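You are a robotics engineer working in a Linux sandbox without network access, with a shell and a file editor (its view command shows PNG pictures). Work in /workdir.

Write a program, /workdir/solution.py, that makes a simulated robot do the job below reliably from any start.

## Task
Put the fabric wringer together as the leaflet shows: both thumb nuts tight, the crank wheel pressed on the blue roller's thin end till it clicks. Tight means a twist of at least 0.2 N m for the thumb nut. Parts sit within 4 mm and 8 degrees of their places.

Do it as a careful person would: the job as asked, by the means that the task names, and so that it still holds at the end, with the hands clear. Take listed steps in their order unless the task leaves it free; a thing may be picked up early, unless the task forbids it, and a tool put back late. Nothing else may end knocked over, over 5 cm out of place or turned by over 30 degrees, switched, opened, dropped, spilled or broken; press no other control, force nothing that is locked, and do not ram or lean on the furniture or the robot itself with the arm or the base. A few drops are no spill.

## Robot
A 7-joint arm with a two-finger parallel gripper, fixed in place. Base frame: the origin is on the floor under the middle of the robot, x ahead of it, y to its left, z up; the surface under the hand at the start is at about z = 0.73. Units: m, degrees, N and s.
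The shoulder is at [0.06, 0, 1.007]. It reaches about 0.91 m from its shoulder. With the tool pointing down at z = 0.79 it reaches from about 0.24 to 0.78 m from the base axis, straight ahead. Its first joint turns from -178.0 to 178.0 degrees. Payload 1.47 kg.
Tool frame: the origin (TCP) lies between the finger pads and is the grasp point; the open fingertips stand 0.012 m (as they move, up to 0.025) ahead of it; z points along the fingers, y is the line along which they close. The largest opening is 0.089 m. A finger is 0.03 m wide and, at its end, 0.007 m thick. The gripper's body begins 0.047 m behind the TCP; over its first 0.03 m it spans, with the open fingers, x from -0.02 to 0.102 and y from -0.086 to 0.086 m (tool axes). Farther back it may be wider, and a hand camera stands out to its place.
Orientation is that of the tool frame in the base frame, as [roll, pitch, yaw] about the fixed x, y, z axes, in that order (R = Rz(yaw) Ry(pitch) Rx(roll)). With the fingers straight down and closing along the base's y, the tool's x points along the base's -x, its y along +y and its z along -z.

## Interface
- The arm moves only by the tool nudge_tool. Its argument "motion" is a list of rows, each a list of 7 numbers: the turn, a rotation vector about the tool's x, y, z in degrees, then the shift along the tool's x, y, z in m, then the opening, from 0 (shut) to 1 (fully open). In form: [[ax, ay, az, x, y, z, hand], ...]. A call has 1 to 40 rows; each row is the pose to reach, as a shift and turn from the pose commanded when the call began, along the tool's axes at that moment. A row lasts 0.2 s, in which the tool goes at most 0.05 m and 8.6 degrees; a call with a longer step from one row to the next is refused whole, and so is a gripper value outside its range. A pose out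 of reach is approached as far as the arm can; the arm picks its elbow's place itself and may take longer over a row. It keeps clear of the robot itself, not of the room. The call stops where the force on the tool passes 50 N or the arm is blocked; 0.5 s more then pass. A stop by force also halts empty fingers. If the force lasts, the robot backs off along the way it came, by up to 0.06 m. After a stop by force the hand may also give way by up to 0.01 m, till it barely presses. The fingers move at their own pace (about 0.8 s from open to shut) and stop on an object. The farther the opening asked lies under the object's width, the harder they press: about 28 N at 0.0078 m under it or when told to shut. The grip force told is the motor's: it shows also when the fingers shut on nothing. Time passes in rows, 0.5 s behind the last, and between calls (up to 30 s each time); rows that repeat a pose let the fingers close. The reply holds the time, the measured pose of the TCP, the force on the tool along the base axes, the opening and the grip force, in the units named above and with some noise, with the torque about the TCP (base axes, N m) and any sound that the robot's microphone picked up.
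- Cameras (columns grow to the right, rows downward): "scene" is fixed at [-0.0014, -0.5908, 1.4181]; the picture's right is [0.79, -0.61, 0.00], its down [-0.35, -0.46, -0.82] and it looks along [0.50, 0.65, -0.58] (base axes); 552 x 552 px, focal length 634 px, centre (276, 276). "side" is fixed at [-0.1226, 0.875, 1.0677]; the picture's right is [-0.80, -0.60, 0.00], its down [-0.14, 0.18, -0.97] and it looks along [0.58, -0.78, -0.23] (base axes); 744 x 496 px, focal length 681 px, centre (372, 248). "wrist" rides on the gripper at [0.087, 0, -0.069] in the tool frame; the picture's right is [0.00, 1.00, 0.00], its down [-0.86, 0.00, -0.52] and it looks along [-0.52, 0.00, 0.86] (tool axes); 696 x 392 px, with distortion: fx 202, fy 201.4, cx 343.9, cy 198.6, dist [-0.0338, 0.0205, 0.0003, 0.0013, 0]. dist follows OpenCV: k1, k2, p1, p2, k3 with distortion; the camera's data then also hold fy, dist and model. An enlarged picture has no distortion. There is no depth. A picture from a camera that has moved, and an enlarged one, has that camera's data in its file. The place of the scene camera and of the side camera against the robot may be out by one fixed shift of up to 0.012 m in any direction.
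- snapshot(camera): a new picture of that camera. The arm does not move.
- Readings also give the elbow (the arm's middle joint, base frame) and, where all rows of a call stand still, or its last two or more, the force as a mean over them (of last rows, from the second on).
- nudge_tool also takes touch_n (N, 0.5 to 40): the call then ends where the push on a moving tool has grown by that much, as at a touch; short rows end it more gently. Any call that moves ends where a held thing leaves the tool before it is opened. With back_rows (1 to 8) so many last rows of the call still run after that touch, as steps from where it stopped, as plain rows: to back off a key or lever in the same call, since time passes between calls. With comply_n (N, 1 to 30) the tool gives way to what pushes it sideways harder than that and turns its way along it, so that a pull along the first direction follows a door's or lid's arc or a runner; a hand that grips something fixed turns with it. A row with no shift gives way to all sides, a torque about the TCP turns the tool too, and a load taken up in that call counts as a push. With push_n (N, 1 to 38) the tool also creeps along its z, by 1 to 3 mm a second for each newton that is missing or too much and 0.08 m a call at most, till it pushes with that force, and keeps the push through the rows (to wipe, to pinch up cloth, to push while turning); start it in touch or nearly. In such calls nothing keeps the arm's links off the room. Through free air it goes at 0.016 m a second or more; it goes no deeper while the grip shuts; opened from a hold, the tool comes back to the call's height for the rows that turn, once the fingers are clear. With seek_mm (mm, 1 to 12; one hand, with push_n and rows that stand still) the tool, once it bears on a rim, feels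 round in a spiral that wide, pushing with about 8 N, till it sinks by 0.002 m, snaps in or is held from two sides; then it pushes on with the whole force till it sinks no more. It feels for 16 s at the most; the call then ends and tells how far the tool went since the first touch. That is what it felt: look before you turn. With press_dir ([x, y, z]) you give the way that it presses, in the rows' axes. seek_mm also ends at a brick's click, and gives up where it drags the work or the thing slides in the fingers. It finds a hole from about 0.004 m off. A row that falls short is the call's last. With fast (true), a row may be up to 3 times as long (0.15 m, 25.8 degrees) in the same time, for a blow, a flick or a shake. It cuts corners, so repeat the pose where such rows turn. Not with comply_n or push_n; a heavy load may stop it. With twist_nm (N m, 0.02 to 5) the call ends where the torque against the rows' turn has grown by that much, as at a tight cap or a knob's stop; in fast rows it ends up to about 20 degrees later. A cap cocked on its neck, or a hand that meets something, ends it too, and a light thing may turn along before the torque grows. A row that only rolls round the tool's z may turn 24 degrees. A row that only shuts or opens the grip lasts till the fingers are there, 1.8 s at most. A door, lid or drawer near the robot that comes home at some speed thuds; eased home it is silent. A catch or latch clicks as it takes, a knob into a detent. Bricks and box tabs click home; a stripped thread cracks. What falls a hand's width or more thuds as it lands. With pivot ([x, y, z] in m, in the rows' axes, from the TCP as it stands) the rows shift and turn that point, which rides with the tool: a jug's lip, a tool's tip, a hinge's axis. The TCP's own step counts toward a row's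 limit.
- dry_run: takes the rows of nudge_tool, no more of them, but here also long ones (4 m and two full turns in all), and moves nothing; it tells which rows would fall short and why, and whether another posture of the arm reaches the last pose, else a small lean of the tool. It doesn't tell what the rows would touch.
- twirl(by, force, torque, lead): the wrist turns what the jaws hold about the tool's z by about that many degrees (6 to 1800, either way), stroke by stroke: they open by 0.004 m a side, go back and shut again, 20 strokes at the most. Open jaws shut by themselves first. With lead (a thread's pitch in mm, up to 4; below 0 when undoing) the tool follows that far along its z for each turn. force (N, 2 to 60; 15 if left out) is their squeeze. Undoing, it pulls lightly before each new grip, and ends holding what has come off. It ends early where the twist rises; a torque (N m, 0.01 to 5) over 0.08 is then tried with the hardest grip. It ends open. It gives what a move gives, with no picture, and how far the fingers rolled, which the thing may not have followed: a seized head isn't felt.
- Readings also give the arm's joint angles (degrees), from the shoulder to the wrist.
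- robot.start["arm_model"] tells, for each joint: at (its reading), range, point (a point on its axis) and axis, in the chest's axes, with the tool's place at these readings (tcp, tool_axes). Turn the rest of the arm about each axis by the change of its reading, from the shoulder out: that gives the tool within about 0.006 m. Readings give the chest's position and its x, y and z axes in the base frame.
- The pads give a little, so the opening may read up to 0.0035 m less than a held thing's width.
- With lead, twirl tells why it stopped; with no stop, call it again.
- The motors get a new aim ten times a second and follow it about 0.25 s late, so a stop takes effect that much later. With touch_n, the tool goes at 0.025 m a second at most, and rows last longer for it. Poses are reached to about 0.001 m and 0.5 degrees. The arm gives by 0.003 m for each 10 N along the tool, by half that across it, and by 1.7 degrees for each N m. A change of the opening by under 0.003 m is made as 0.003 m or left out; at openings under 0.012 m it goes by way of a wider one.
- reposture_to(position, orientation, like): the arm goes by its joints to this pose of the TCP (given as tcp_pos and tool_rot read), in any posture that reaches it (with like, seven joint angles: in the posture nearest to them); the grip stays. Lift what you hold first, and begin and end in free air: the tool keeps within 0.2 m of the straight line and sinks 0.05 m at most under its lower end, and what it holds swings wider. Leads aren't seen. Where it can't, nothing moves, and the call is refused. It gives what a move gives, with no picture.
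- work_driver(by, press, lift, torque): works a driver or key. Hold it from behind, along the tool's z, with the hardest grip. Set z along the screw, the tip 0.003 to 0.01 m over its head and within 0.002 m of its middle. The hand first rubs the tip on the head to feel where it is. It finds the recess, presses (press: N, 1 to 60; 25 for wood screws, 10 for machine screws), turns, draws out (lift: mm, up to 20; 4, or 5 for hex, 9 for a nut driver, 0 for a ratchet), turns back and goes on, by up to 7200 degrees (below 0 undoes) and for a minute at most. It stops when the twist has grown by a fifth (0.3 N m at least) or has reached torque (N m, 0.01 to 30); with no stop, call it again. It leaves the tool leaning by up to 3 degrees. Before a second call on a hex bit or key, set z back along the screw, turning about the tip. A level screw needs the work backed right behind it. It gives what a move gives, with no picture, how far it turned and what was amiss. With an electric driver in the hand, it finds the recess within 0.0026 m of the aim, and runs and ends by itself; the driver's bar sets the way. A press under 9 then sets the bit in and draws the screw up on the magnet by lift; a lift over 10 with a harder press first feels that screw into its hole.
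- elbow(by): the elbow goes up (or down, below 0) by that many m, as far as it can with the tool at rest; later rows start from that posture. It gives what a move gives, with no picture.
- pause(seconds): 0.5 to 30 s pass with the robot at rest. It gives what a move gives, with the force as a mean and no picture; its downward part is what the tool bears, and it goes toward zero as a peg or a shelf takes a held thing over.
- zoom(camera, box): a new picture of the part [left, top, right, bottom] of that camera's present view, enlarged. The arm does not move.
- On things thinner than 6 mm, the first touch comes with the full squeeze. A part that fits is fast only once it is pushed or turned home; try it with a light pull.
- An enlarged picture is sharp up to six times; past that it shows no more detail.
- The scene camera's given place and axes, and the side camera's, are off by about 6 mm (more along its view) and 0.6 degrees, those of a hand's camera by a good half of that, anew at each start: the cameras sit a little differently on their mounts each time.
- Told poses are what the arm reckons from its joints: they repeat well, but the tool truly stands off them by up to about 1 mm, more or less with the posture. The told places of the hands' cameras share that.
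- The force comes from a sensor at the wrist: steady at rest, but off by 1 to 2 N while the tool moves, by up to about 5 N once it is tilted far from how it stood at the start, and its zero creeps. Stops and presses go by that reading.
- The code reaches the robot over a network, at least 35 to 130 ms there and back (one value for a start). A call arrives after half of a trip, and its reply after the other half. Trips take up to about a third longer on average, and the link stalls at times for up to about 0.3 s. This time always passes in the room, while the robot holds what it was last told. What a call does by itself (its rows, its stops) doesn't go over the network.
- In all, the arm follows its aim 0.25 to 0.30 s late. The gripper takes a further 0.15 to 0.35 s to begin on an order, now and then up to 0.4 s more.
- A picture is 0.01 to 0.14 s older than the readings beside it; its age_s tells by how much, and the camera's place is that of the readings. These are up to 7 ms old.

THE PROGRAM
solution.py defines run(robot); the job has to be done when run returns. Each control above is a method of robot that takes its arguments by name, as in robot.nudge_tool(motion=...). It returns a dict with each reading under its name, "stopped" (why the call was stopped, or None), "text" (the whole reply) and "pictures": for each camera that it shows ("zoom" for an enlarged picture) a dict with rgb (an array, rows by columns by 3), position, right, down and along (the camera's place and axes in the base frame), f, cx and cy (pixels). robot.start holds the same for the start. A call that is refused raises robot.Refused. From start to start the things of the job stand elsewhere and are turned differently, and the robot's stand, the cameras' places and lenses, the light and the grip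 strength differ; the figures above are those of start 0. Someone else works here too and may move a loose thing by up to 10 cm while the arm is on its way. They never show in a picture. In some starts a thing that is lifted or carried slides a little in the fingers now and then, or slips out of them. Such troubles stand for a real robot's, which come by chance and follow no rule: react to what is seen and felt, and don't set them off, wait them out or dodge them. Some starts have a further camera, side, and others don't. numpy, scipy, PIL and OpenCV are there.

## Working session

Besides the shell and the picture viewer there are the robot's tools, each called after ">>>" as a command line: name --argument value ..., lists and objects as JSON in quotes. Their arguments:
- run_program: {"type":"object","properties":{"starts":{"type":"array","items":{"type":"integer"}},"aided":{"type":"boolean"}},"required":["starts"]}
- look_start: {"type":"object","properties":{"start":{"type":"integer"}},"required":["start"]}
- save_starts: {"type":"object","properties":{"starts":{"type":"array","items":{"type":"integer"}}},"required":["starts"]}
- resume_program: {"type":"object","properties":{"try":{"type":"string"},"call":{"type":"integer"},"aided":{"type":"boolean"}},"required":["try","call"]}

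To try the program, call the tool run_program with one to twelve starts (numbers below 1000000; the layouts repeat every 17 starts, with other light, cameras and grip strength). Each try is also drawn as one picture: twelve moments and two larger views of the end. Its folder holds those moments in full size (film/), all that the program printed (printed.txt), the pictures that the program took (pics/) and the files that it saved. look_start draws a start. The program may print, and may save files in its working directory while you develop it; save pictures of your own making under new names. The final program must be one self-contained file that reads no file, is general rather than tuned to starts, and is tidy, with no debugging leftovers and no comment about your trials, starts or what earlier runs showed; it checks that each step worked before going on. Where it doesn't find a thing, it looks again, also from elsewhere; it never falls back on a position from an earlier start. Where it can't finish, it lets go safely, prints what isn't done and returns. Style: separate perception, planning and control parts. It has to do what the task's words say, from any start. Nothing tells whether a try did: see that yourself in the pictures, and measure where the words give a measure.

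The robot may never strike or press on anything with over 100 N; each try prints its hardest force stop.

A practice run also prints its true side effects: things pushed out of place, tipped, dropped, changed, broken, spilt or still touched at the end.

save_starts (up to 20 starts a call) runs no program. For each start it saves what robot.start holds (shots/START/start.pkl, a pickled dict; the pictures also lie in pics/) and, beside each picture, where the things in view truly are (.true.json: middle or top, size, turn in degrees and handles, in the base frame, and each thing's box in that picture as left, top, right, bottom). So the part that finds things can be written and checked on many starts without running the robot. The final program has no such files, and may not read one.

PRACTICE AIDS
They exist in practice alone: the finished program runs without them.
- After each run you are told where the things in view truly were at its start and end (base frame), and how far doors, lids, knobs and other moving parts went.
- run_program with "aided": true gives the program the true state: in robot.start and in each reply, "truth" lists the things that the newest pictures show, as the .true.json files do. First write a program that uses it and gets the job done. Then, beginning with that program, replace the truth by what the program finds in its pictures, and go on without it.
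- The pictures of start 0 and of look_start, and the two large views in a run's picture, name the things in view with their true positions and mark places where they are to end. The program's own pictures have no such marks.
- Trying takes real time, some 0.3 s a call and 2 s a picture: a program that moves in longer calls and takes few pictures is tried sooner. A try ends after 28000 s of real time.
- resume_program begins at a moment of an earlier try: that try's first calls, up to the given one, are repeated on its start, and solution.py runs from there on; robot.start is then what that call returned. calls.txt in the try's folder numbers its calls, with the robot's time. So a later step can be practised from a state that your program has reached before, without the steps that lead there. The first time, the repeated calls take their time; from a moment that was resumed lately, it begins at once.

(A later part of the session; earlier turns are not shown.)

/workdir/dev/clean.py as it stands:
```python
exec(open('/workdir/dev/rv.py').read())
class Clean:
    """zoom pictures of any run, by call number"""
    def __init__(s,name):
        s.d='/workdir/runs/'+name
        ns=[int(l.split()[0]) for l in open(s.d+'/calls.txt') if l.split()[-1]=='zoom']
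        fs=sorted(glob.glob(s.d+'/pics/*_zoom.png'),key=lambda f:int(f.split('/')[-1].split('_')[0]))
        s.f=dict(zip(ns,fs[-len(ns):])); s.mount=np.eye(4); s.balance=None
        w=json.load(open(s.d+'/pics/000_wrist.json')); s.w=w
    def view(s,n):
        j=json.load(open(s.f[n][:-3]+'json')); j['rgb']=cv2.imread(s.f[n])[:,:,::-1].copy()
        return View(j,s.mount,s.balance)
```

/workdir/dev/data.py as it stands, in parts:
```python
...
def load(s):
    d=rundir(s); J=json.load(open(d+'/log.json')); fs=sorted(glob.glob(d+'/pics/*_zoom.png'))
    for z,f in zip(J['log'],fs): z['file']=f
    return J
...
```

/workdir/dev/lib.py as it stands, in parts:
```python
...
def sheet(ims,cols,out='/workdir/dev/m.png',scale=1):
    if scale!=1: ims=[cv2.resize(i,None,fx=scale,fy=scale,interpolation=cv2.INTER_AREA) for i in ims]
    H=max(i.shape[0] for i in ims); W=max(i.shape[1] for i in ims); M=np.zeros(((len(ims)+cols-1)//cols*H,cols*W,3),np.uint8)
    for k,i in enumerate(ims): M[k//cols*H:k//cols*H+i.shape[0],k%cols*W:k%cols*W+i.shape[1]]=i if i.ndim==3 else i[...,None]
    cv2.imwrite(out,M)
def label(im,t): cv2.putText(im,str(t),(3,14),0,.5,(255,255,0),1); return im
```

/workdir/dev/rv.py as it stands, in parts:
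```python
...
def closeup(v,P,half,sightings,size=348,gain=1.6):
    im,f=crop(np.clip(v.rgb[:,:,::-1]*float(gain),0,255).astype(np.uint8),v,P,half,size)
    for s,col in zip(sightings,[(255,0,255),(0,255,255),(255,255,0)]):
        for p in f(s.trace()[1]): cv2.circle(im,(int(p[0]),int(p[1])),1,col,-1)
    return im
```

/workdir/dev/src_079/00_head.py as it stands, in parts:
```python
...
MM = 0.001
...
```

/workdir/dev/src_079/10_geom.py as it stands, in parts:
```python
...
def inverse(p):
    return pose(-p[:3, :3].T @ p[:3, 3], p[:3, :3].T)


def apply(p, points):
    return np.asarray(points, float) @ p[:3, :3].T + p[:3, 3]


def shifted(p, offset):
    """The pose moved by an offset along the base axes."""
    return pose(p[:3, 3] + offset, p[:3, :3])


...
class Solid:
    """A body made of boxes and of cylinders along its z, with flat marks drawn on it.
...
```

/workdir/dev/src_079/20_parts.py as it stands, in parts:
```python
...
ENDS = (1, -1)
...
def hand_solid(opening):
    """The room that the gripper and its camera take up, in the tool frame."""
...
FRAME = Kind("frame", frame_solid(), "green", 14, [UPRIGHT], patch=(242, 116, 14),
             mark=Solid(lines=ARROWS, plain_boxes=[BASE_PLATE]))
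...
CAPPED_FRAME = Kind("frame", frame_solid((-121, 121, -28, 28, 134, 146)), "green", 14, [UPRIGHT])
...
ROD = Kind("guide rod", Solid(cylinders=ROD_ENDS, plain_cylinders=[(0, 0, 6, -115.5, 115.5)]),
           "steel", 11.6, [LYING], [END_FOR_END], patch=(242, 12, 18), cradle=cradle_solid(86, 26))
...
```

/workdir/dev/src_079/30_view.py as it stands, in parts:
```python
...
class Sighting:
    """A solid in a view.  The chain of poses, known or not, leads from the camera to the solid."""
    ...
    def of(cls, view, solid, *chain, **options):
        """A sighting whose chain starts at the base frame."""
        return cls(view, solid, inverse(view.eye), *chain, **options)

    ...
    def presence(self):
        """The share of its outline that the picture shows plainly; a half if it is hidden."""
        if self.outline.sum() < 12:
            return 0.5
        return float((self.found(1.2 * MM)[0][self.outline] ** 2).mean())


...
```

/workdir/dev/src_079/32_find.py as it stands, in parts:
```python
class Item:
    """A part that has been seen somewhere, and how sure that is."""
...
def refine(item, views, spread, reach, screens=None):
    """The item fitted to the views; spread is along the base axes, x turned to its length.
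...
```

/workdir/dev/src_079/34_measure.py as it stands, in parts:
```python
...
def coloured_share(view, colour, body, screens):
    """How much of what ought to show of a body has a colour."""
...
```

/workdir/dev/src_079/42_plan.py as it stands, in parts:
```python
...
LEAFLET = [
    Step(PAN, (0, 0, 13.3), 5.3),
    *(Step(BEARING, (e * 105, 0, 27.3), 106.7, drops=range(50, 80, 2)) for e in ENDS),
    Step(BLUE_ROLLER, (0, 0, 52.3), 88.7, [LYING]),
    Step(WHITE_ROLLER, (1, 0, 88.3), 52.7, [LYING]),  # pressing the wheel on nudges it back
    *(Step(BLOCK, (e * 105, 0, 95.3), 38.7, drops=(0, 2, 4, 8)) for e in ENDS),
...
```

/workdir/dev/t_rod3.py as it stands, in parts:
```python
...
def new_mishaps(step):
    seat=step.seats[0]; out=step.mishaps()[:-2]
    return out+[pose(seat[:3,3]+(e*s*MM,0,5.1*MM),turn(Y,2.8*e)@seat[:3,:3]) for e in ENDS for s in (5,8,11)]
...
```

```bash
cd /workdir; cat > dev/t_rod5.py <<'E'
src=open('/workdir/dev/t_rod3.py').read().split("if __name__")[0]; exec(src)
CAPS=[Solid(cylinders=[(0,0,8.7,e*115.5,e*121)],plain_cylinders=[(0,0,6,-115.5,115.5)]) for e in ENDS]
CAPB=[Solid(plain_cylinders=[(0,0,8.7,e*115.5,e*121)]) for e in ENDS]
rows=[]; C={}
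for name,k,si,F,T in pickle.load(open('/workdir/dev/rodviews.pkl','rb')):
    c=C.setdefault(name,Clean(name)); v=c.view(k); step=LEAFLET[si]
    scr=[(hand_solid(.018),T),(FRAME.solid,F)]+[(s.kind.room,F@s.seats[0]) for s in LEAFLET[:si]]
    def ev(at,spread):
        seen=refine(Item(ROD,at),[v],spread,3*MM,[scr]); col=coloured_share(v,'steel',seen.body,scr)
        ss=[Sighting.of(v,s,seen.pose,screens=scr) for s in CAPS]
        pres=[s.presence() for s in ss]; blk=[coloured_share(v,'black',(s,seen.pose),scr) for s in CAPB]
        return dict(m=seen.merit,col=col,old=math.sqrt(seen.merit*col),pres=pres,blk=blk,pose=seen.pose)
    s=ev(F@step.seats[0],step.play); am=[ev(F@m,(2,2,1.5,3,3,3)) for m in new_mishaps(step)]
    a=max(am,key=lambda r:r['old'])
    print(name[4:],k,si,f"old {s['old']:.2f}/{a['old']:.2f} pres {np.round(s['pres'],2)} blk {np.round(s['blk'],2)} | amiss pres {max(min(r['pres']) for r in am):.2f}",flush=True)
    rows.append((name,k,s,am))
pickle.dump(rows,open('/workdir/dev/rodrows.pkl','wb'))
E
OMP_NUM_THREADS=1 timeout 570 python3 dev/t_rod5.py 2>&1 | sed 's/start//' | cut -c1-110
```

```text
150 529 12 old 0.67/0.63 pres [1. 1.] blk [0.79 0.71] | amiss pres 0.56
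150 557 13 old 0.68/0.65 pres [1. 1.] blk [0.77 0.76] | amiss pres 0.50
151 449 12 old 0.64/0.61 pres [1. 1.] blk [0.83 0.69] | amiss pres 0.58
151 478 13 old 0.76/0.63 pres [0.96 1.  ] blk [0.81 0.78] | amiss pres 0.54
151 481 13 old 0.70/0.59 pres [1. 1.] blk [0.84 0.8 ] | amiss pres 0.38
152 558 12 old 0.76/0.62 pres [1.   0.95] blk [0.78 0.64] | amiss pres 0.53
153 511 12 old 0.72/0.56 pres [1. 1.] blk [0.62 0.7 ] | amiss pres 0.46
153 540 13 old 0.58/0.48 pres [0.37 1.  ] blk [0.49 0.74] | amiss pres 0.51
154 561 13 old 0.32/0.43 pres [0.34 0.33] blk [0.52 0.42] | amiss pres 0.34
155 464 12 old 0.61/0.49 pres [1. 1.] blk [0.5  0.74] | amiss pres 0.38
155 467 12 old 0.62/0.52 pres [1. 1.] blk [0.61 0.64] | amiss pres 0.40
155 499 13 old 0.66/0.59 pres [1. 1.] blk [0.6  0.76] | amiss pres 0.50
157 433 12 old 0.74/0.58 pres [1. 1.] blk [0.77 0.63] | amiss pres 0.46
159 424 12 old 0.75/0.63 pres [1. 1.] blk [0.65 0.71] | amiss pres 0.66
160 517 12 old 0.68/0.56 pres [1. 1.] blk [0.69 0.68] | amiss pres 0.42
161 436 12 old 0.71/0.62 pres [1. 1.] blk [0.69 0.65] | amiss pres 0.47
163 522 12 old 0.51/0.50 pres [0.45 0.19] blk [0.53 0.43] | amiss pres 0.32
163 558 13 old 0.66/0.58 pres [1. 1.] blk [0.72 0.73] | amiss pres 0.53
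164 491 13 old 0.41/0.40 pres [0.37 0.51] blk [0.43 0.59] | amiss pres 0.36
165 428 12 old 0.62/0.54 pres [1.   0.99] blk [0.69 0.67] | amiss pres 0.25
165 456 13 old 0.54/0.57 pres [0.18 1.  ] blk [0.71 0.65] | amiss pres 0.34
165 459 13 old 0.63/0.56 pres [1. 1.] blk [0.75 0.63] | amiss pres 0.35
166 454 12 old 0.73/0.58 pres [1. 1.] blk [0.65 0.73] | amiss pres 0.45
166 482 13 old 0.70/0.61 pres [1. 1.] blk [0.74 0.77] | amiss pres 0.45
177 574 12 old 0.64/0.55 pres [0.96 1.  ] blk [0.6 0.7] | amiss pres 0.62
177 603 13 old 0.44/0.46 pres [0.35 0.52] blk [0.48 0.57] | amiss pres 0.43
178 434 12 old 0.76/0.62 pres [1. 1.] blk [0.64 0.58] | amiss pres 0.45
178 462 13 old 0.68/0.61 pres [1. 1.] blk [0.67 0.75] | amiss pres 0.44
181 625 12 old 0.68/0.66 pres [1. 1.] blk [0.67 0.77] | amiss pres 0.50
181 656 13 old 0.72/0.60 pres [1. 1.] blk [0.72 0.8 ] | amiss pres 0.37
182 423 12 old 0.75/0.56 pres [1. 1.] blk [0.81 0.68] | amiss pres 0.34
182 451 13 old 0.67/0.51 pres [0.99 1.  ] blk [0.8  0.68] | amiss pres 0.34
183 496 12 old 0.68/0.61 pres [0.96 1.  ] blk [0.62 0.75] | amiss pres 0.33
184 518 12 old 0.71/0.59 pres [1. 1.] blk [0.73 0.54] | amiss pres 0.44
185 489 12 old 0.69/0.60 pres [1. 1.] blk [0.7 0.6] | amiss pres 0.41
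186 475 12 old 0.74/0.63 pres [1. 1.] blk [0.74 0.64] | amiss pres 0.58
186 504 13 old 0.70/0.69 pres [1. 1.] blk [0.69 0.8 ] | amiss pres 0.69
167 563 12 old 0.67/0.61 pres [1. 1.] blk [0.74 0.59] | amiss pres 0.48
167 591 13 old 0.70/0.54 pres [0.57 0.92] blk [0.61 0.74] | amiss pres 0.48
168 487 12 old 0.74/0.62 pres [1. 1.] blk [0.81 0.62] | amiss pres 0.52
168 516 13 old 0.79/0.63 pres [1. 1.] blk [0.74 0.79] | amiss pres 0.30
169 505 12 old 0.65/0.55 pres [0.25 0.99] blk [0.5  0.64] | amiss pres 0.42
173 491 12 old 0.66/0.60 pres [1. 1.] blk [0.78 0.58] | amiss pres 0.41
174 475 12 old 0.72/0.62 pres [1. 1.] blk [0.8  0.59] | amiss pres 0.39
174 503 13 old 0.75/0.61 pres [1. 1.] blk [0.79 0.75] | amiss pres 0.62
174 506 13 old 0.69/0.59 pres [1. 1.] blk [0.78 0.68] | amiss pres 0.34
175 483 12 old 0.72/0.57 pres [1. 1.] blk [0.76 0.56] | amiss pres 0.41
176 520 13 old 0.77/0.69 pres [1. 1.] blk [0.78 0.72] | amiss pres 0.42
187 477 12 old 0.63/0.56 pres [0.29 1.  ] blk [0.67 0.69] | amiss pres 0.39
188 546 12 old 0.73/0.68 pres [0.96 1.  ] blk [0.68 0.62] | amiss pres 0.44
188 574 13 old 0.73/0.66 pres [1. 1.] blk [0.66 0.72] | amiss pres 0.45
189 503 12 old 0.59/0.46 pres [1. 1.] blk [0.5  0.75] | amiss pres 0.42
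189 506 12 old 0.65/0.49 pres [1. 1.] blk [0.64 0.7 ] | amiss pres 0.37
189 535 13 old 0.66/0.53 pres [1. 1.] blk [0.67 0.78] | amiss pres 0.40
189 538 13 old 0.67/0.53 pres [1. 1.] blk [0.64 0.78] | amiss pres 0.49
190 547 12 old 0.66/0.68 pres [1. 1.] blk [0.81 0.54] | amiss pres 0.59
191 455 12 old 0.49/0.68 pres [0.24 0.59] blk [0.45 0.56] | amiss pres 0.53
191 486 13 old 0.63/0.56 pres [0.21 1.  ] blk [0.33 0.67] | amiss pres 0.32
192 495 12 old 0.72/0.68 pres [0.99 1.  ] blk [0.79 0.61] | amiss pres 0.55
193 463 12 old 0.67/0.55 pres [1. 1.] blk [0.65 0.72] | amiss pres 0.68
193 491 13 old 0.51/0.47 pres [0.28 1.  ] blk [0.42 0.77] | amiss pres 0.45
194 571 12 old 0.75/0.57 pres [1. 1.] blk [0.71 0.7 ] | amiss pres 0.49
194 600 13 old 0.71/0.67 pres [1. 1.] blk [0.73 0.78] | amiss pres 0.78
195 480 12 old 0.61/0.62 pres [0.6 1. ] blk [0.74 0.62] | amiss pres 0.67
196 518 12 old 0.74/0.80 pres [1.   0.87] blk [0.68 0.32] | amiss pres 1.00
196 547 13 old 0.58/0.57 pres [0.96 0.5 ] blk [0.68 0.77] | amiss pres 0.47
197 488 12 old 0.65/0.59 pres [0.42 1.  ] blk [0.62 0.6 ] | amiss pres 0.45
197 517 13 old 0.71/0.64 pres [1. 1.] blk [0.66 0.73] | amiss pres 0.53
```

```bash
cd /workdir; cat > dev/t_rod6.py <<'E'
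src=open('/workdir/dev/t_rod3.py').read().split("if __name__")[0]; exec(src)
CAPB=[Solid(cylinders=[(0,0,8.7,e*115.5,e*121)]) for e in ENDS]
rows=[]; C={}
part=int(sys.argv[1])
for name,k,si,F,T in pickle.load(open('/workdir/dev/rodviews.pkl','rb'))[part::2]:
    c=C.setdefault(name,Clean(name)); v=c.view(k); step=LEAFLET[si]
    scr=[(hand_solid(.018),T),(FRAME.solid,F)]+[(s.kind.room,F@s.seats[0]) for s in LEAFLET[:si]]
    def ev(at,spread):
        seen=refine(Item(ROD,at),[v],spread,3*MM,[scr])
        per=[Sighting.of(v,s,seen.pose,screens=scr).presence()*coloured_share(v,'black',(s,seen.pose),scr) for s in CAPB]
        return math.sqrt(min(per)),(inverse(F)@seen.pose)[0,3]*1e3
    s=[ev(F@shifted(step.seats[0],d*MM*X),step.play) for d in (0,2.5,-2.5)]; a=max(ev(F@m,(2,2,1.5,3,3,3)) for m in new_mishaps(step))
    print(f"{max(s)[0]+.12-a[0]:5.2f}",name[4:],k,si,f"seated {s[0][0]:.2f} {max(s)[0]:.2f} at {max(s)[1]:.1f} amiss {a[0]:.2f}",flush=True)
E
export OMP_NUM_THREADS=1; (timeout 570 python3 dev/t_rod6.py 0 > /tmp/r0 2>&1 & timeout 570 python3 dev/t_rod6.py 1 > /tmp/r1 2>&1; wait); cat /tmp/r0 /tmp/r1 | sort -n | head -24; cat /tmp/r0 /tmp/r1 | sort -n | tail -2
```

```text
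-0.16 start196 518 12 seated 0.51 0.51 at 0.9 amiss 0.79
 0.08 start191 455 12 seated 0.38 0.52 at -1.6 amiss 0.56
 0.08 start191 486 13 seated 0.36 0.36 at 0.6 amiss 0.39
 0.09 start177 603 13 seated 0.43 0.43 at -0.4 amiss 0.45
 0.10 start165 456 13 seated 0.45 0.45 at 0.4 amiss 0.46
 0.11 start154 561 13 seated 0.35 0.37 at 2.1 amiss 0.38
 0.12 start169 505 12 seated 0.37 0.46 at -1.9 amiss 0.46
 0.14 start164 491 13 seated 0.39 0.39 at -0.1 amiss 0.37
 0.15 start153 540 13 seated 0.42 0.44 at 2.2 amiss 0.41
 0.15 start187 477 12 seated 0.40 0.53 at -2.4 amiss 0.50
 0.17 start193 491 13 seated 0.31 0.39 at -1.8 amiss 0.34
 0.20 start190 547 12 seated 0.56 0.60 at -1.3 amiss 0.52
 0.22 start163 522 12 seated 0.31 0.47 at 2.9 amiss 0.37
 0.27 start167 591 13 seated 0.58 0.58 at -0.2 amiss 0.44
 0.27 start195 480 12 seated 0.72 0.72 at -0.7 amiss 0.58
 0.27 start197 488 12 seated 0.57 0.57 at 0.5 amiss 0.42
 0.29 start186 504 13 seated 0.79 0.79 at -0.6 amiss 0.62
 0.30 start193 463 12 seated 0.75 0.75 at 0.4 amiss 0.58
 0.31 start181 625 12 seated 0.75 0.75 at -0.3 amiss 0.56
 0.32 start167 563 12 seated 0.66 0.66 at 1.0 amiss 0.46
 0.32 start194 600 13 seated 0.82 0.82 at -0.1 amiss 0.62
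 0.33 start152 558 12 seated 0.72 0.73 at 1.1 amiss 0.51
 0.33 start178 434 12 seated 0.73 0.73 at 0.9 amiss 0.52
 0.33 start192 495 12 seated 0.72 0.72 at -0.0 amiss 0.51
 0.45 start188 546 12 seated 0.76 0.76 at -0.6 amiss 0.43
 0.46 start151 449 12 seated 0.79 0.79 at 0.5 amiss 0.45
```

```bash
cd /workdir; cat > dev/t_rod7.py <<'E'
exec(open('/workdir/dev/clean.py').read())
want={('191',455),('191',486),('165',456),('187',477),('169',505),('197',488)}; ims=[]
for name,k,si,F,T in pickle.load(open('/workdir/dev/rodviews.pkl','rb')):
    if (name[-3:],k) not in want: continue
    v=Clean(name).view(k); step=LEAFLET[si]
    scr=[(hand_solid(.018),T),(FRAME.solid,F)]+[(s.kind.room,F@s.seats[0]) for s in LEAFLET[:si]]
    seen=refine(Item(ROD,F@step.seats[0]),[v],step.play,3*MM,[scr])
    S=[Sighting.of(v,ROD.solid,seen.pose,screens=scr),Sighting.of(v,CAPPED_FRAME.solid,F,screens=scr[2:-3])]
    ims+=[label(closeup(v,apply(seen.pose,(0,0,e*.112)),.025,S,300,1.2),f'{name[-3:]} {k}') for e in ENDS]
sheet(ims,4)
E
OMP_NUM_THREADS=1 python3 dev/t_rod7.py
```

```text
(no output)
```

View /workdir/dev/m.png

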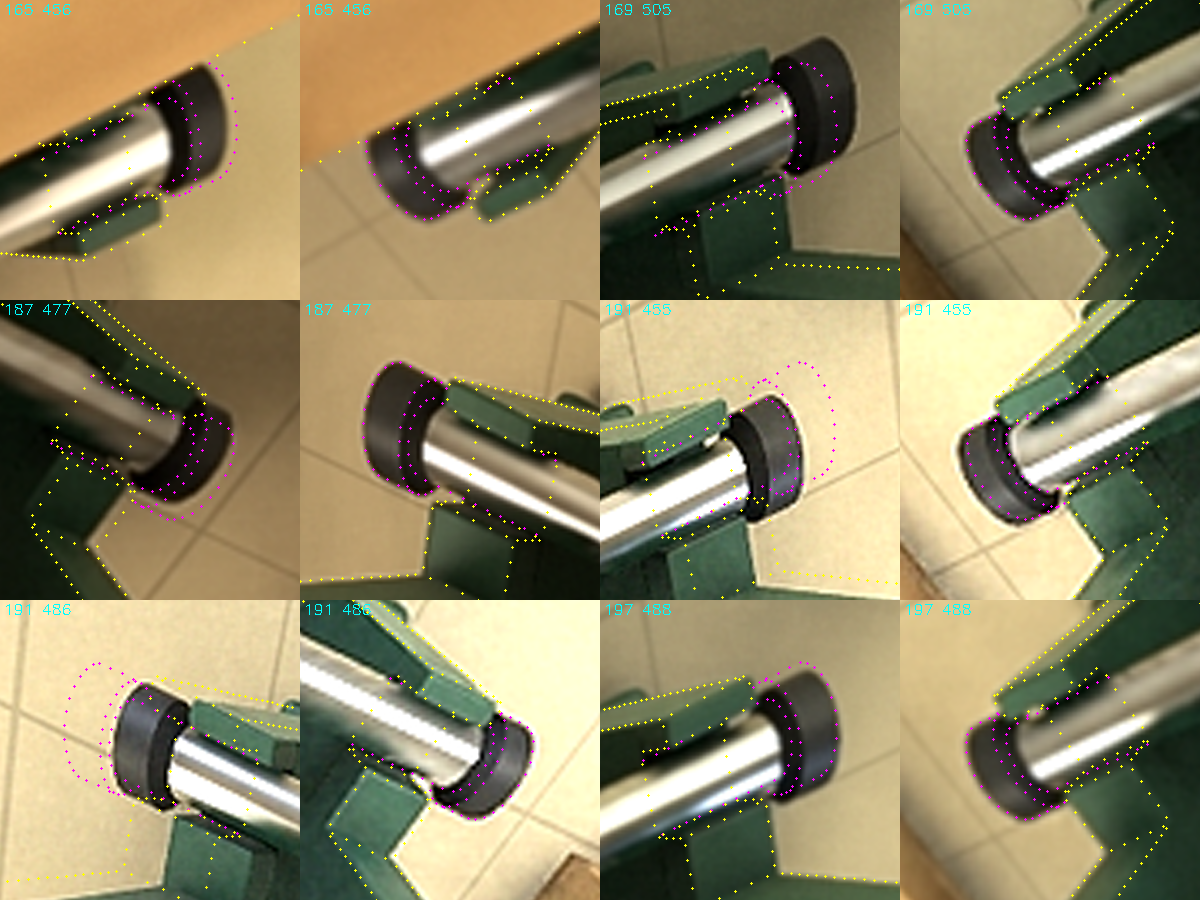

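```bash
cd /workdir && md5sum solution.py dev/solution_079.py && diff -rq src dev/src_079; wc -l src/* && cat dev/t_rod6.py
```

```text
954dc5475e0fef8c6b8b7a798cdce32a  solution.py
954dc5475e0fef8c6b8b7a798cdce32a  dev/solution_079.py
    20 src/00_head.py
   229 src/10_geom.py
   163 src/20_parts.py
   253 src/30_view.py
   203 src/32_find.py
   243 src/34_measure.py
    85 src/40_kin.py
   626 src/42_plan.py
   161 src/50_arm.py
   166 src/52_move.py
   305 src/60_scout.py
   450 src/70_job.py
  2904 total
src=open('/workdir/dev/t_rod3.py').read().split("if __name__")[0]; exec(src)
CAPB=[Solid(cylinders=[(0,0,8.7,e*115.5,e*121)]) for e in ENDS]
rows=[]; C={}
part=int(sys.argv[1])
for name,k,si,F,T in pickle.load(open('/workdir/dev/rodviews.pkl','rb'))[part::2]:
    c=C.setdefault(name,Clean(name)); v=c.view(k); step=LEAFLET[si]
    scr=[(hand_solid(.018),T),(FRAME.solid,F)]+[(s.kind.room,F@s.seats[0]) for s in LEAFLET[:si]]
    def ev(at,spread):
        seen=refine(Item(ROD,at),[v],spread,3*MM,[scr])
        per=[Sighting.of(v,s,seen.pose,screens=scr).presence()*coloured_share(v,'black',(s,seen.pose),scr) for s in CAPB]
        return math.sqrt(min(per)),(inverse(F)@seen.pose)[0,3]*1e3
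    s=[ev(F@shifted(step.seats[0],d*MM*X),step.play) for d in (0,2.5,-2.5)]; a=max(ev(F@m,(2,2,1.5,3,3,3)) for m in new_mishaps(step))
    print(f"{max(s)[0]+.12-a[0]:5.2f}",name[4:],k,si,f"seated {s[0][0]:.2f} {max(s)[0]:.2f} at {max(s)[1]:.1f} amiss {a[0]:.2f}",flush=True)
```

```bash
cd /workdir && cat src/34_measure*
```

```text
def depths(item, view):
    """The poses, higher and lower, at which an item would look about the same in a view."""
    ray = view.eye[:3, 3] - item.middle
    return [shifted(item.pose, ray / ray[2] * rise * MM) for rise in (0, -9, -4, 6, 14)]


def variations(item):
    """Poses around an item's: gloss and shadows mislead, and a long part may be propped up."""
    if item.kind in SMALL_KINDS:
        flipped = item.anchor() @ HALF_TURN @ inverse(item.anchor()) @ item.pose
        return [shifted(start, distance * MM * turn(Z, yaw) @ X) for distance in (3.5, 7)
                for start in (item.pose, flipped) for yaw in range(0, 360, 60)]
    anchor, rolls = item.anchor(), (0,) if item.kind.round else (0, -18, 18)
    return [anchor @ spin(Y, pitch) @ spin(X, roll) @ inverse(anchor) @ item.pose
            for roll in rolls for pitch in (-6, 6, -13, 13, 0)]


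def locate(item, views, screens, height, props=()):
    """What truly lies about where an item was seen, from close views of it; or None."""
    small, best = item.kind in SMALL_KINDS, None
    kinds = [k for k in SMALL_KINDS if k.colour == item.kind.colour] if small else [item.kind]
    centre, span = item.middle * (1, 1, 0) + height * Z, 2 * item.kind.solid.radius + 0.06
    guesses = [(guess, view) for view, hiding in zip(views, screens)
               for guess in find(view, kinds, centre, span, hiding, [item], props)
               if guess.merit > 0.4 and np.linalg.norm(guess.middle - item.middle) < 0.03]
    guesses.sort(key=lambda pair: -pair[0].merit)

    def improve(kind, starts, spread, enough=0.82):
        nonlocal best
        for start in starts:
            if best is None or best.merit < enough:
                seen = refine(Item(kind, start), views, spread, (3 if small else 6) * MM, screens)
                shares = [coloured_share(view, kind.colour, seen.body, hiding)
                          for view, hiding in zip(views, screens)]
                seen.merit *= np.minimum(1, 0.3 + np.array(shares)).mean()
                if best is None or seen.merit > best.merit + 0.03:
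                    best = seen

    if not guesses:
        return None
    usual = (3, 3, 3, 4, 4, 8) if small else (5, 5, 4, 0, 0, 3)
    for guess, view in guesses[:6]:
        improve(guess.kind, depths(guess, view), usual)
    improve(best.kind, variations(best), (3, 3, 3, 8, 8, 8) if small else (6, 6, 8, 4, 4, 3))
    if best.kind is BLOCK:
        improve(BLOCK, [best.pose @ PEG_OVER], usual, enough=1)
        if best.pose[2, 2] < -0.95:  # it wouldn't balance on its peg
            best.pose = best.pose @ PEG_OVER
    elif best.kind is NUT:
        improve(NUT, [best.pose @ COLLAR_OVER], usual, enough=1)
        if abs(best.pose[2, 2]) > 0.7:
            best.pose = way_up(best.pose, views, screens)
    return settled(best, views, screens, height) if best.merit > 0.35 else None


def way_up(nut, views, screens):
    """The pose of a nut that lies about level: collar up if the collar's rims show, else down."""
    up, down = sorted((nut, nut @ COLLAR_OVER), key=lambda at: at[2, 2])
    up = refine(Item(NUT, up), views, (2, 2, 2, 4, 4, 0), 2 * MM, screens).pose
    rims = [Sighting.of(view, COLLAR, up, screens=hiding) for view, hiding in zip(views, screens)]
    shown = [(rim.found(0.6 * MM)[0] ** 2).mean() for rim in rims if len(rim.points) > 12]
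    return up if sum(shown) > 0.35 * len(shown) else down


def settled(item, views, screens, height):
    """A part fitted again as lying flat on the mat or the table, if that is about how it lies."""
    down, small = item.pose[:3, :3].T @ -Z, item.kind in SMALL_KINDS
    flat = down * (1, 1, 0) if item.kind.round and abs(down[2]) < 0.7 else np.round(down)
    if angle_between(down, flat) > (9 if small else 2) or np.abs(flat).sum() > 1.5:
        return item
    rotation = item.pose[:3, :3] @ aligning(flat, down)
    level = pose(item.middle - rotation @ item.kind.solid.middle, rotation)
    sunk = height - apply(level, item.kind.skin)[:, 2].min()
    if small and sunk > MAT / 2:
        sunk -= MAT
    resting = abs(sunk) < (3.5 if small else 5) * MM
    ray = views[-1].eye[:3, 3] - item.middle
    guess = Item(item.kind, shifted(level, sunk * resting * ray / ray[2]))
    found = refine(guess, views, (2, 2, 0 if resting else 2, 0, 0, 5), 2 * MM, screens)
    return Item(item.kind, found.pose, item.merit)


def coloured_share(view, colour, body, screens):
    """How much of what ought to show of a body has a colour."""
    inner = cv2.erode(view.silhouette(body), np.ones((3, 3)))
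    pixels = np.argwhere(inner)
    pixels = pixels[::1 + len(pixels) // 3000]
    rays = np.c_[(pixels[:, ::-1] + 0.5 - view.centre) / view.focal, np.ones(len(pixels))]
    depths = []
    for solid, where in [body, *screens]:
        local = inverse(where) @ view.eye
        depths.append(solid.cast(local[:3, 3], rays @ local[:3, :3].T)[0])
    shown = pixels[np.isfinite(depths[0]) & (np.argmin(depths, axis=0) == 0)]
    return float(view.colours[colour][tuple(shown.T)].sum() / max(len(shown), 1))


def shows_underside(bar, views, screens):
    """Whether there is wood where the top bar's holes ought to be, and none across from there."""
    right, wrong = (np.mean([coloured_share(view, BAR.colour, (spots, bar.pose), hiding)
                             for view, hiding in zip(views, screens)]) for spots in BAR_DIAGONALS)
    return right > wrong + 0.2


def recognise(item, view, screens, spread):
    """An item that may be partly hidden, fitted to a view and judged by edges and colour."""
    seen = refine(item, [view], spread, 3 * MM, [screens])
    seen.merit = math.sqrt(seen.merit * coloured_share(view, seen.kind.colour, seen.body, screens))
    return seen


def in_fingers(view, load, tool, screens, spread, start=(0, 0, 0)):
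    """A held part fitted to a view, in the tool frame, from a start shifted in x, z and tilt."""
    pads = pose((fingertip(load.kind.across) - 5 * MM) * Z)
    x, z, tilt = start
    unknown = Unknown(pads @ pose((x * MM, 0, z * MM), turn(Y, tilt)), spread)
    sighting = Sighting.of(view, load.kind.solid, tool, unknown, inverse(pads) @ load.pose,
                           screens=screens)
    fit([sighting], 3 * MM)
    return Item(load.kind, unknown.pose @ inverse(pads) @ load.pose, sighting.support())


class Hold:
    """How a part lay in the fingers when they had just closed, for telling later if it has slid.

    At that moment its height is known.  Later, one picture shows well that it has slid, but
    hardly whether along the fingers or across them.
    """

    RESTING, STEADY = (2.5, 0.6, 0.2, 0.3, 0.3, 1), (0.15, 0.3, 0.1, 0, 0, 0.2)
    FREE = (3, 0.3, 3, 0.3, 4, 0.3)

    def __init__(self, load, view, tool, screens):
        self.load = in_fingers(view, load, tool, screens, self.RESTING)
        self.looks = [self.load, in_fingers(view, self.load, tool, screens, self.FREE)]

    def review(self, view, tool, screens):
        """The part as it lies in the fingers now, and whether it had better be gripped anew.

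        Of a long part only the slide along its length counts: its end lies under the camera, and
        the rest is felt.  The pan mirrors too much for a picture to tell even that.  The wheel
        finds its way by feel.
        """
        steady = [in_fingers(view, look, tool, screens, self.STEADY) for look in self.looks]
        merit = max(seen.merit for seen in steady)
        if merit < 0.8 and self.load.kind is not PAN:
            starts = itertools.product((0, 4, -4), (0, 4, -4), (0, -6, 6))
            free = max((in_fingers(view, self.load, tool, screens, self.FREE, s) for s in starts),
                       key=lambda seen: round(seen.merit, 1))
            if free.merit > merit + 0.15:
                if free.kind in LONG_KINDS:
                    slide = (free.middle - self.load.middle) * X
                    return Item(free.kind, shifted(self.load.pose, slide), free.merit), False
                if free.kind is WHEEL:
                    return free if free.merit > 0.8 else steady[0], False
                if min(self._seeming_slide(view, tool, screens, look, free)
                       for look in self.looks) > 1.3 * MM:
                    return free, True
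        return steady[0], False

    @staticmethod
    def _seeming_slide(view, tool, screens, before, after):
        """How far the part's edges have moved as the camera sees them."""
        sighting = Sighting.of(view, before.kind.solid, tool @ before.pose, screens=screens)
        points, pixels, normals = sighting.trace()
        moved = view.project(apply(tool @ after.pose, sighting.points)) - pixels
        return (np.abs((moved * normals).sum(axis=1)) * points[:, 2] / view.focal).max(initial=0)


def frames_near(view, frame):
    """Poses around a former one at which the frame's green shows best, whatever is fitted in it."""
    rim = [(x, e * 50, 14) for e in ENDS for x in range(-90, 31, 12)]
    rim += [(a * 105, e * y, z) for a in ENDS for e in ENDS for y, z in ((33, 75), (45, 64))] * 2
    around = [(x, e * 70, 0) for e in ENDS for x in range(-110, 111, 22)]
    around += [(e * 135, y, 0) for e in ENDS for y in (-50, -30, 30, 50)]
    weights = np.r_[np.full(len(rim), 1 / len(rim)), np.full(len(around), -0.6 / len(around))]
    green = cv2.GaussianBlur(view.colours["green"], (0, 0), 3 * MM * view.scale(frame[:3, 3]))
    shifts = np.array(list(itertools.product(*[range(-120, 121, 5)] * 2, [0]))) * MM
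    found = []
    for yaw in range(-45, 46, 3):
        turned = frame @ spin(Z, yaw)
        pixels = view.project(apply(turned, np.array(rim + around) * MM) + shifts[:, None])
        merits = cv2.remap(green, pixels.astype(np.float32), None, cv2.INTER_LINEAR) @ weights
        found.append((merits.max(), shifted(turned, shifts[merits.argmax()])))
    best = [where for _, where in sorted(found, key=lambda f: -f[0])[:3]]
    return [where @ pose(slide * MM * X) for where in best for slide in (0, -8, 8, -16, 16)]


def frames_under_bar(view, frame):
    """Poses around a former one at which the frame would stand under something like its top bar."""
    bars = long_guesses(view, BAR, view.colours["wood"], (frame @ BAR_SEAT)[:3, 3], 0.55)
    return [Item(BAR, bar).nearest_likeness(frame) @ inverse(BAR_SEAT) for bar in bars]


class HandCamera:
    """Takes enlarged pictures with the wrist camera and learns where it truly sits on the hand."""

    def __init__(self, robot, tool):
        self.robot = robot
        self.lens = View(robot.start["pictures"]["wrist"])
        self.told = inverse(tool) @ self.lens.told
        self.mount, self.balance = np.eye(4), None

    def at(self, tool):
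        """The whole camera as it stands at a pose of the tool."""
        return Camera(tool @ self.told @ inverse(self.mount), self.lens.focal, self.lens.centre,
                      self.lens.size)

    def look(self, tool, points):
        """An enlarged picture that holds the points, as far as the camera sees them."""
        size = self.lens.size
        pixels = np.clip(self.at(tool).project(points), 0, size)
        low, high = pixels.min(axis=0), pixels.max(axis=0)
        half = size / 2 * np.clip(((high - low + 6) / size).max(), 1 / 6, 0.999)
        middle = np.clip((low + high) / 2, half + 0.1, size - half - 0.1)
        box = np.concatenate([middle - half, middle + half])
        picture = self.robot.zoom(camera="wrist", box=box.tolist())["pictures"]["zoom"]
        view = View(picture, self.mount, self.balance)
        self.balance = view.balance
        return view

    def calibrate(self, looks, frame):
        """Learns the mount from (view, hand) pairs that show the frame; returns its pose."""
        mount = Unknown(np.eye(4), (4, 4, 4, 0.5, 0.5, 0.5))
        place = Unknown(frame, (6, 6, 4, 0, 0, 2))
        sightings = []
        for view, hand in looks:
            slack = Unknown(frame, (0.3, 0.3, 0.3, 0.03, 0.03, 0.03))
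            sightings.append(Sighting(view, FRAME.solid, mount, inverse(view.told), slack,
                                      inverse(frame), place, screens=[hand]))
        for reach in (12, 9, 15, 9):
            for span in (reach, reach, 3):
                fit(sightings, span * MM)
            if min(sighting.support() for sighting in sightings) > 0.6:
                self.mount = mount.pose
                return place.pose
        return None

    def lower(self, distance):
        """Corrects the mount by a distance along the fingers."""
        eye = shifted(self.told @ inverse(self.mount), distance * Z)
        self.mount = inverse(eye) @ self.told
```

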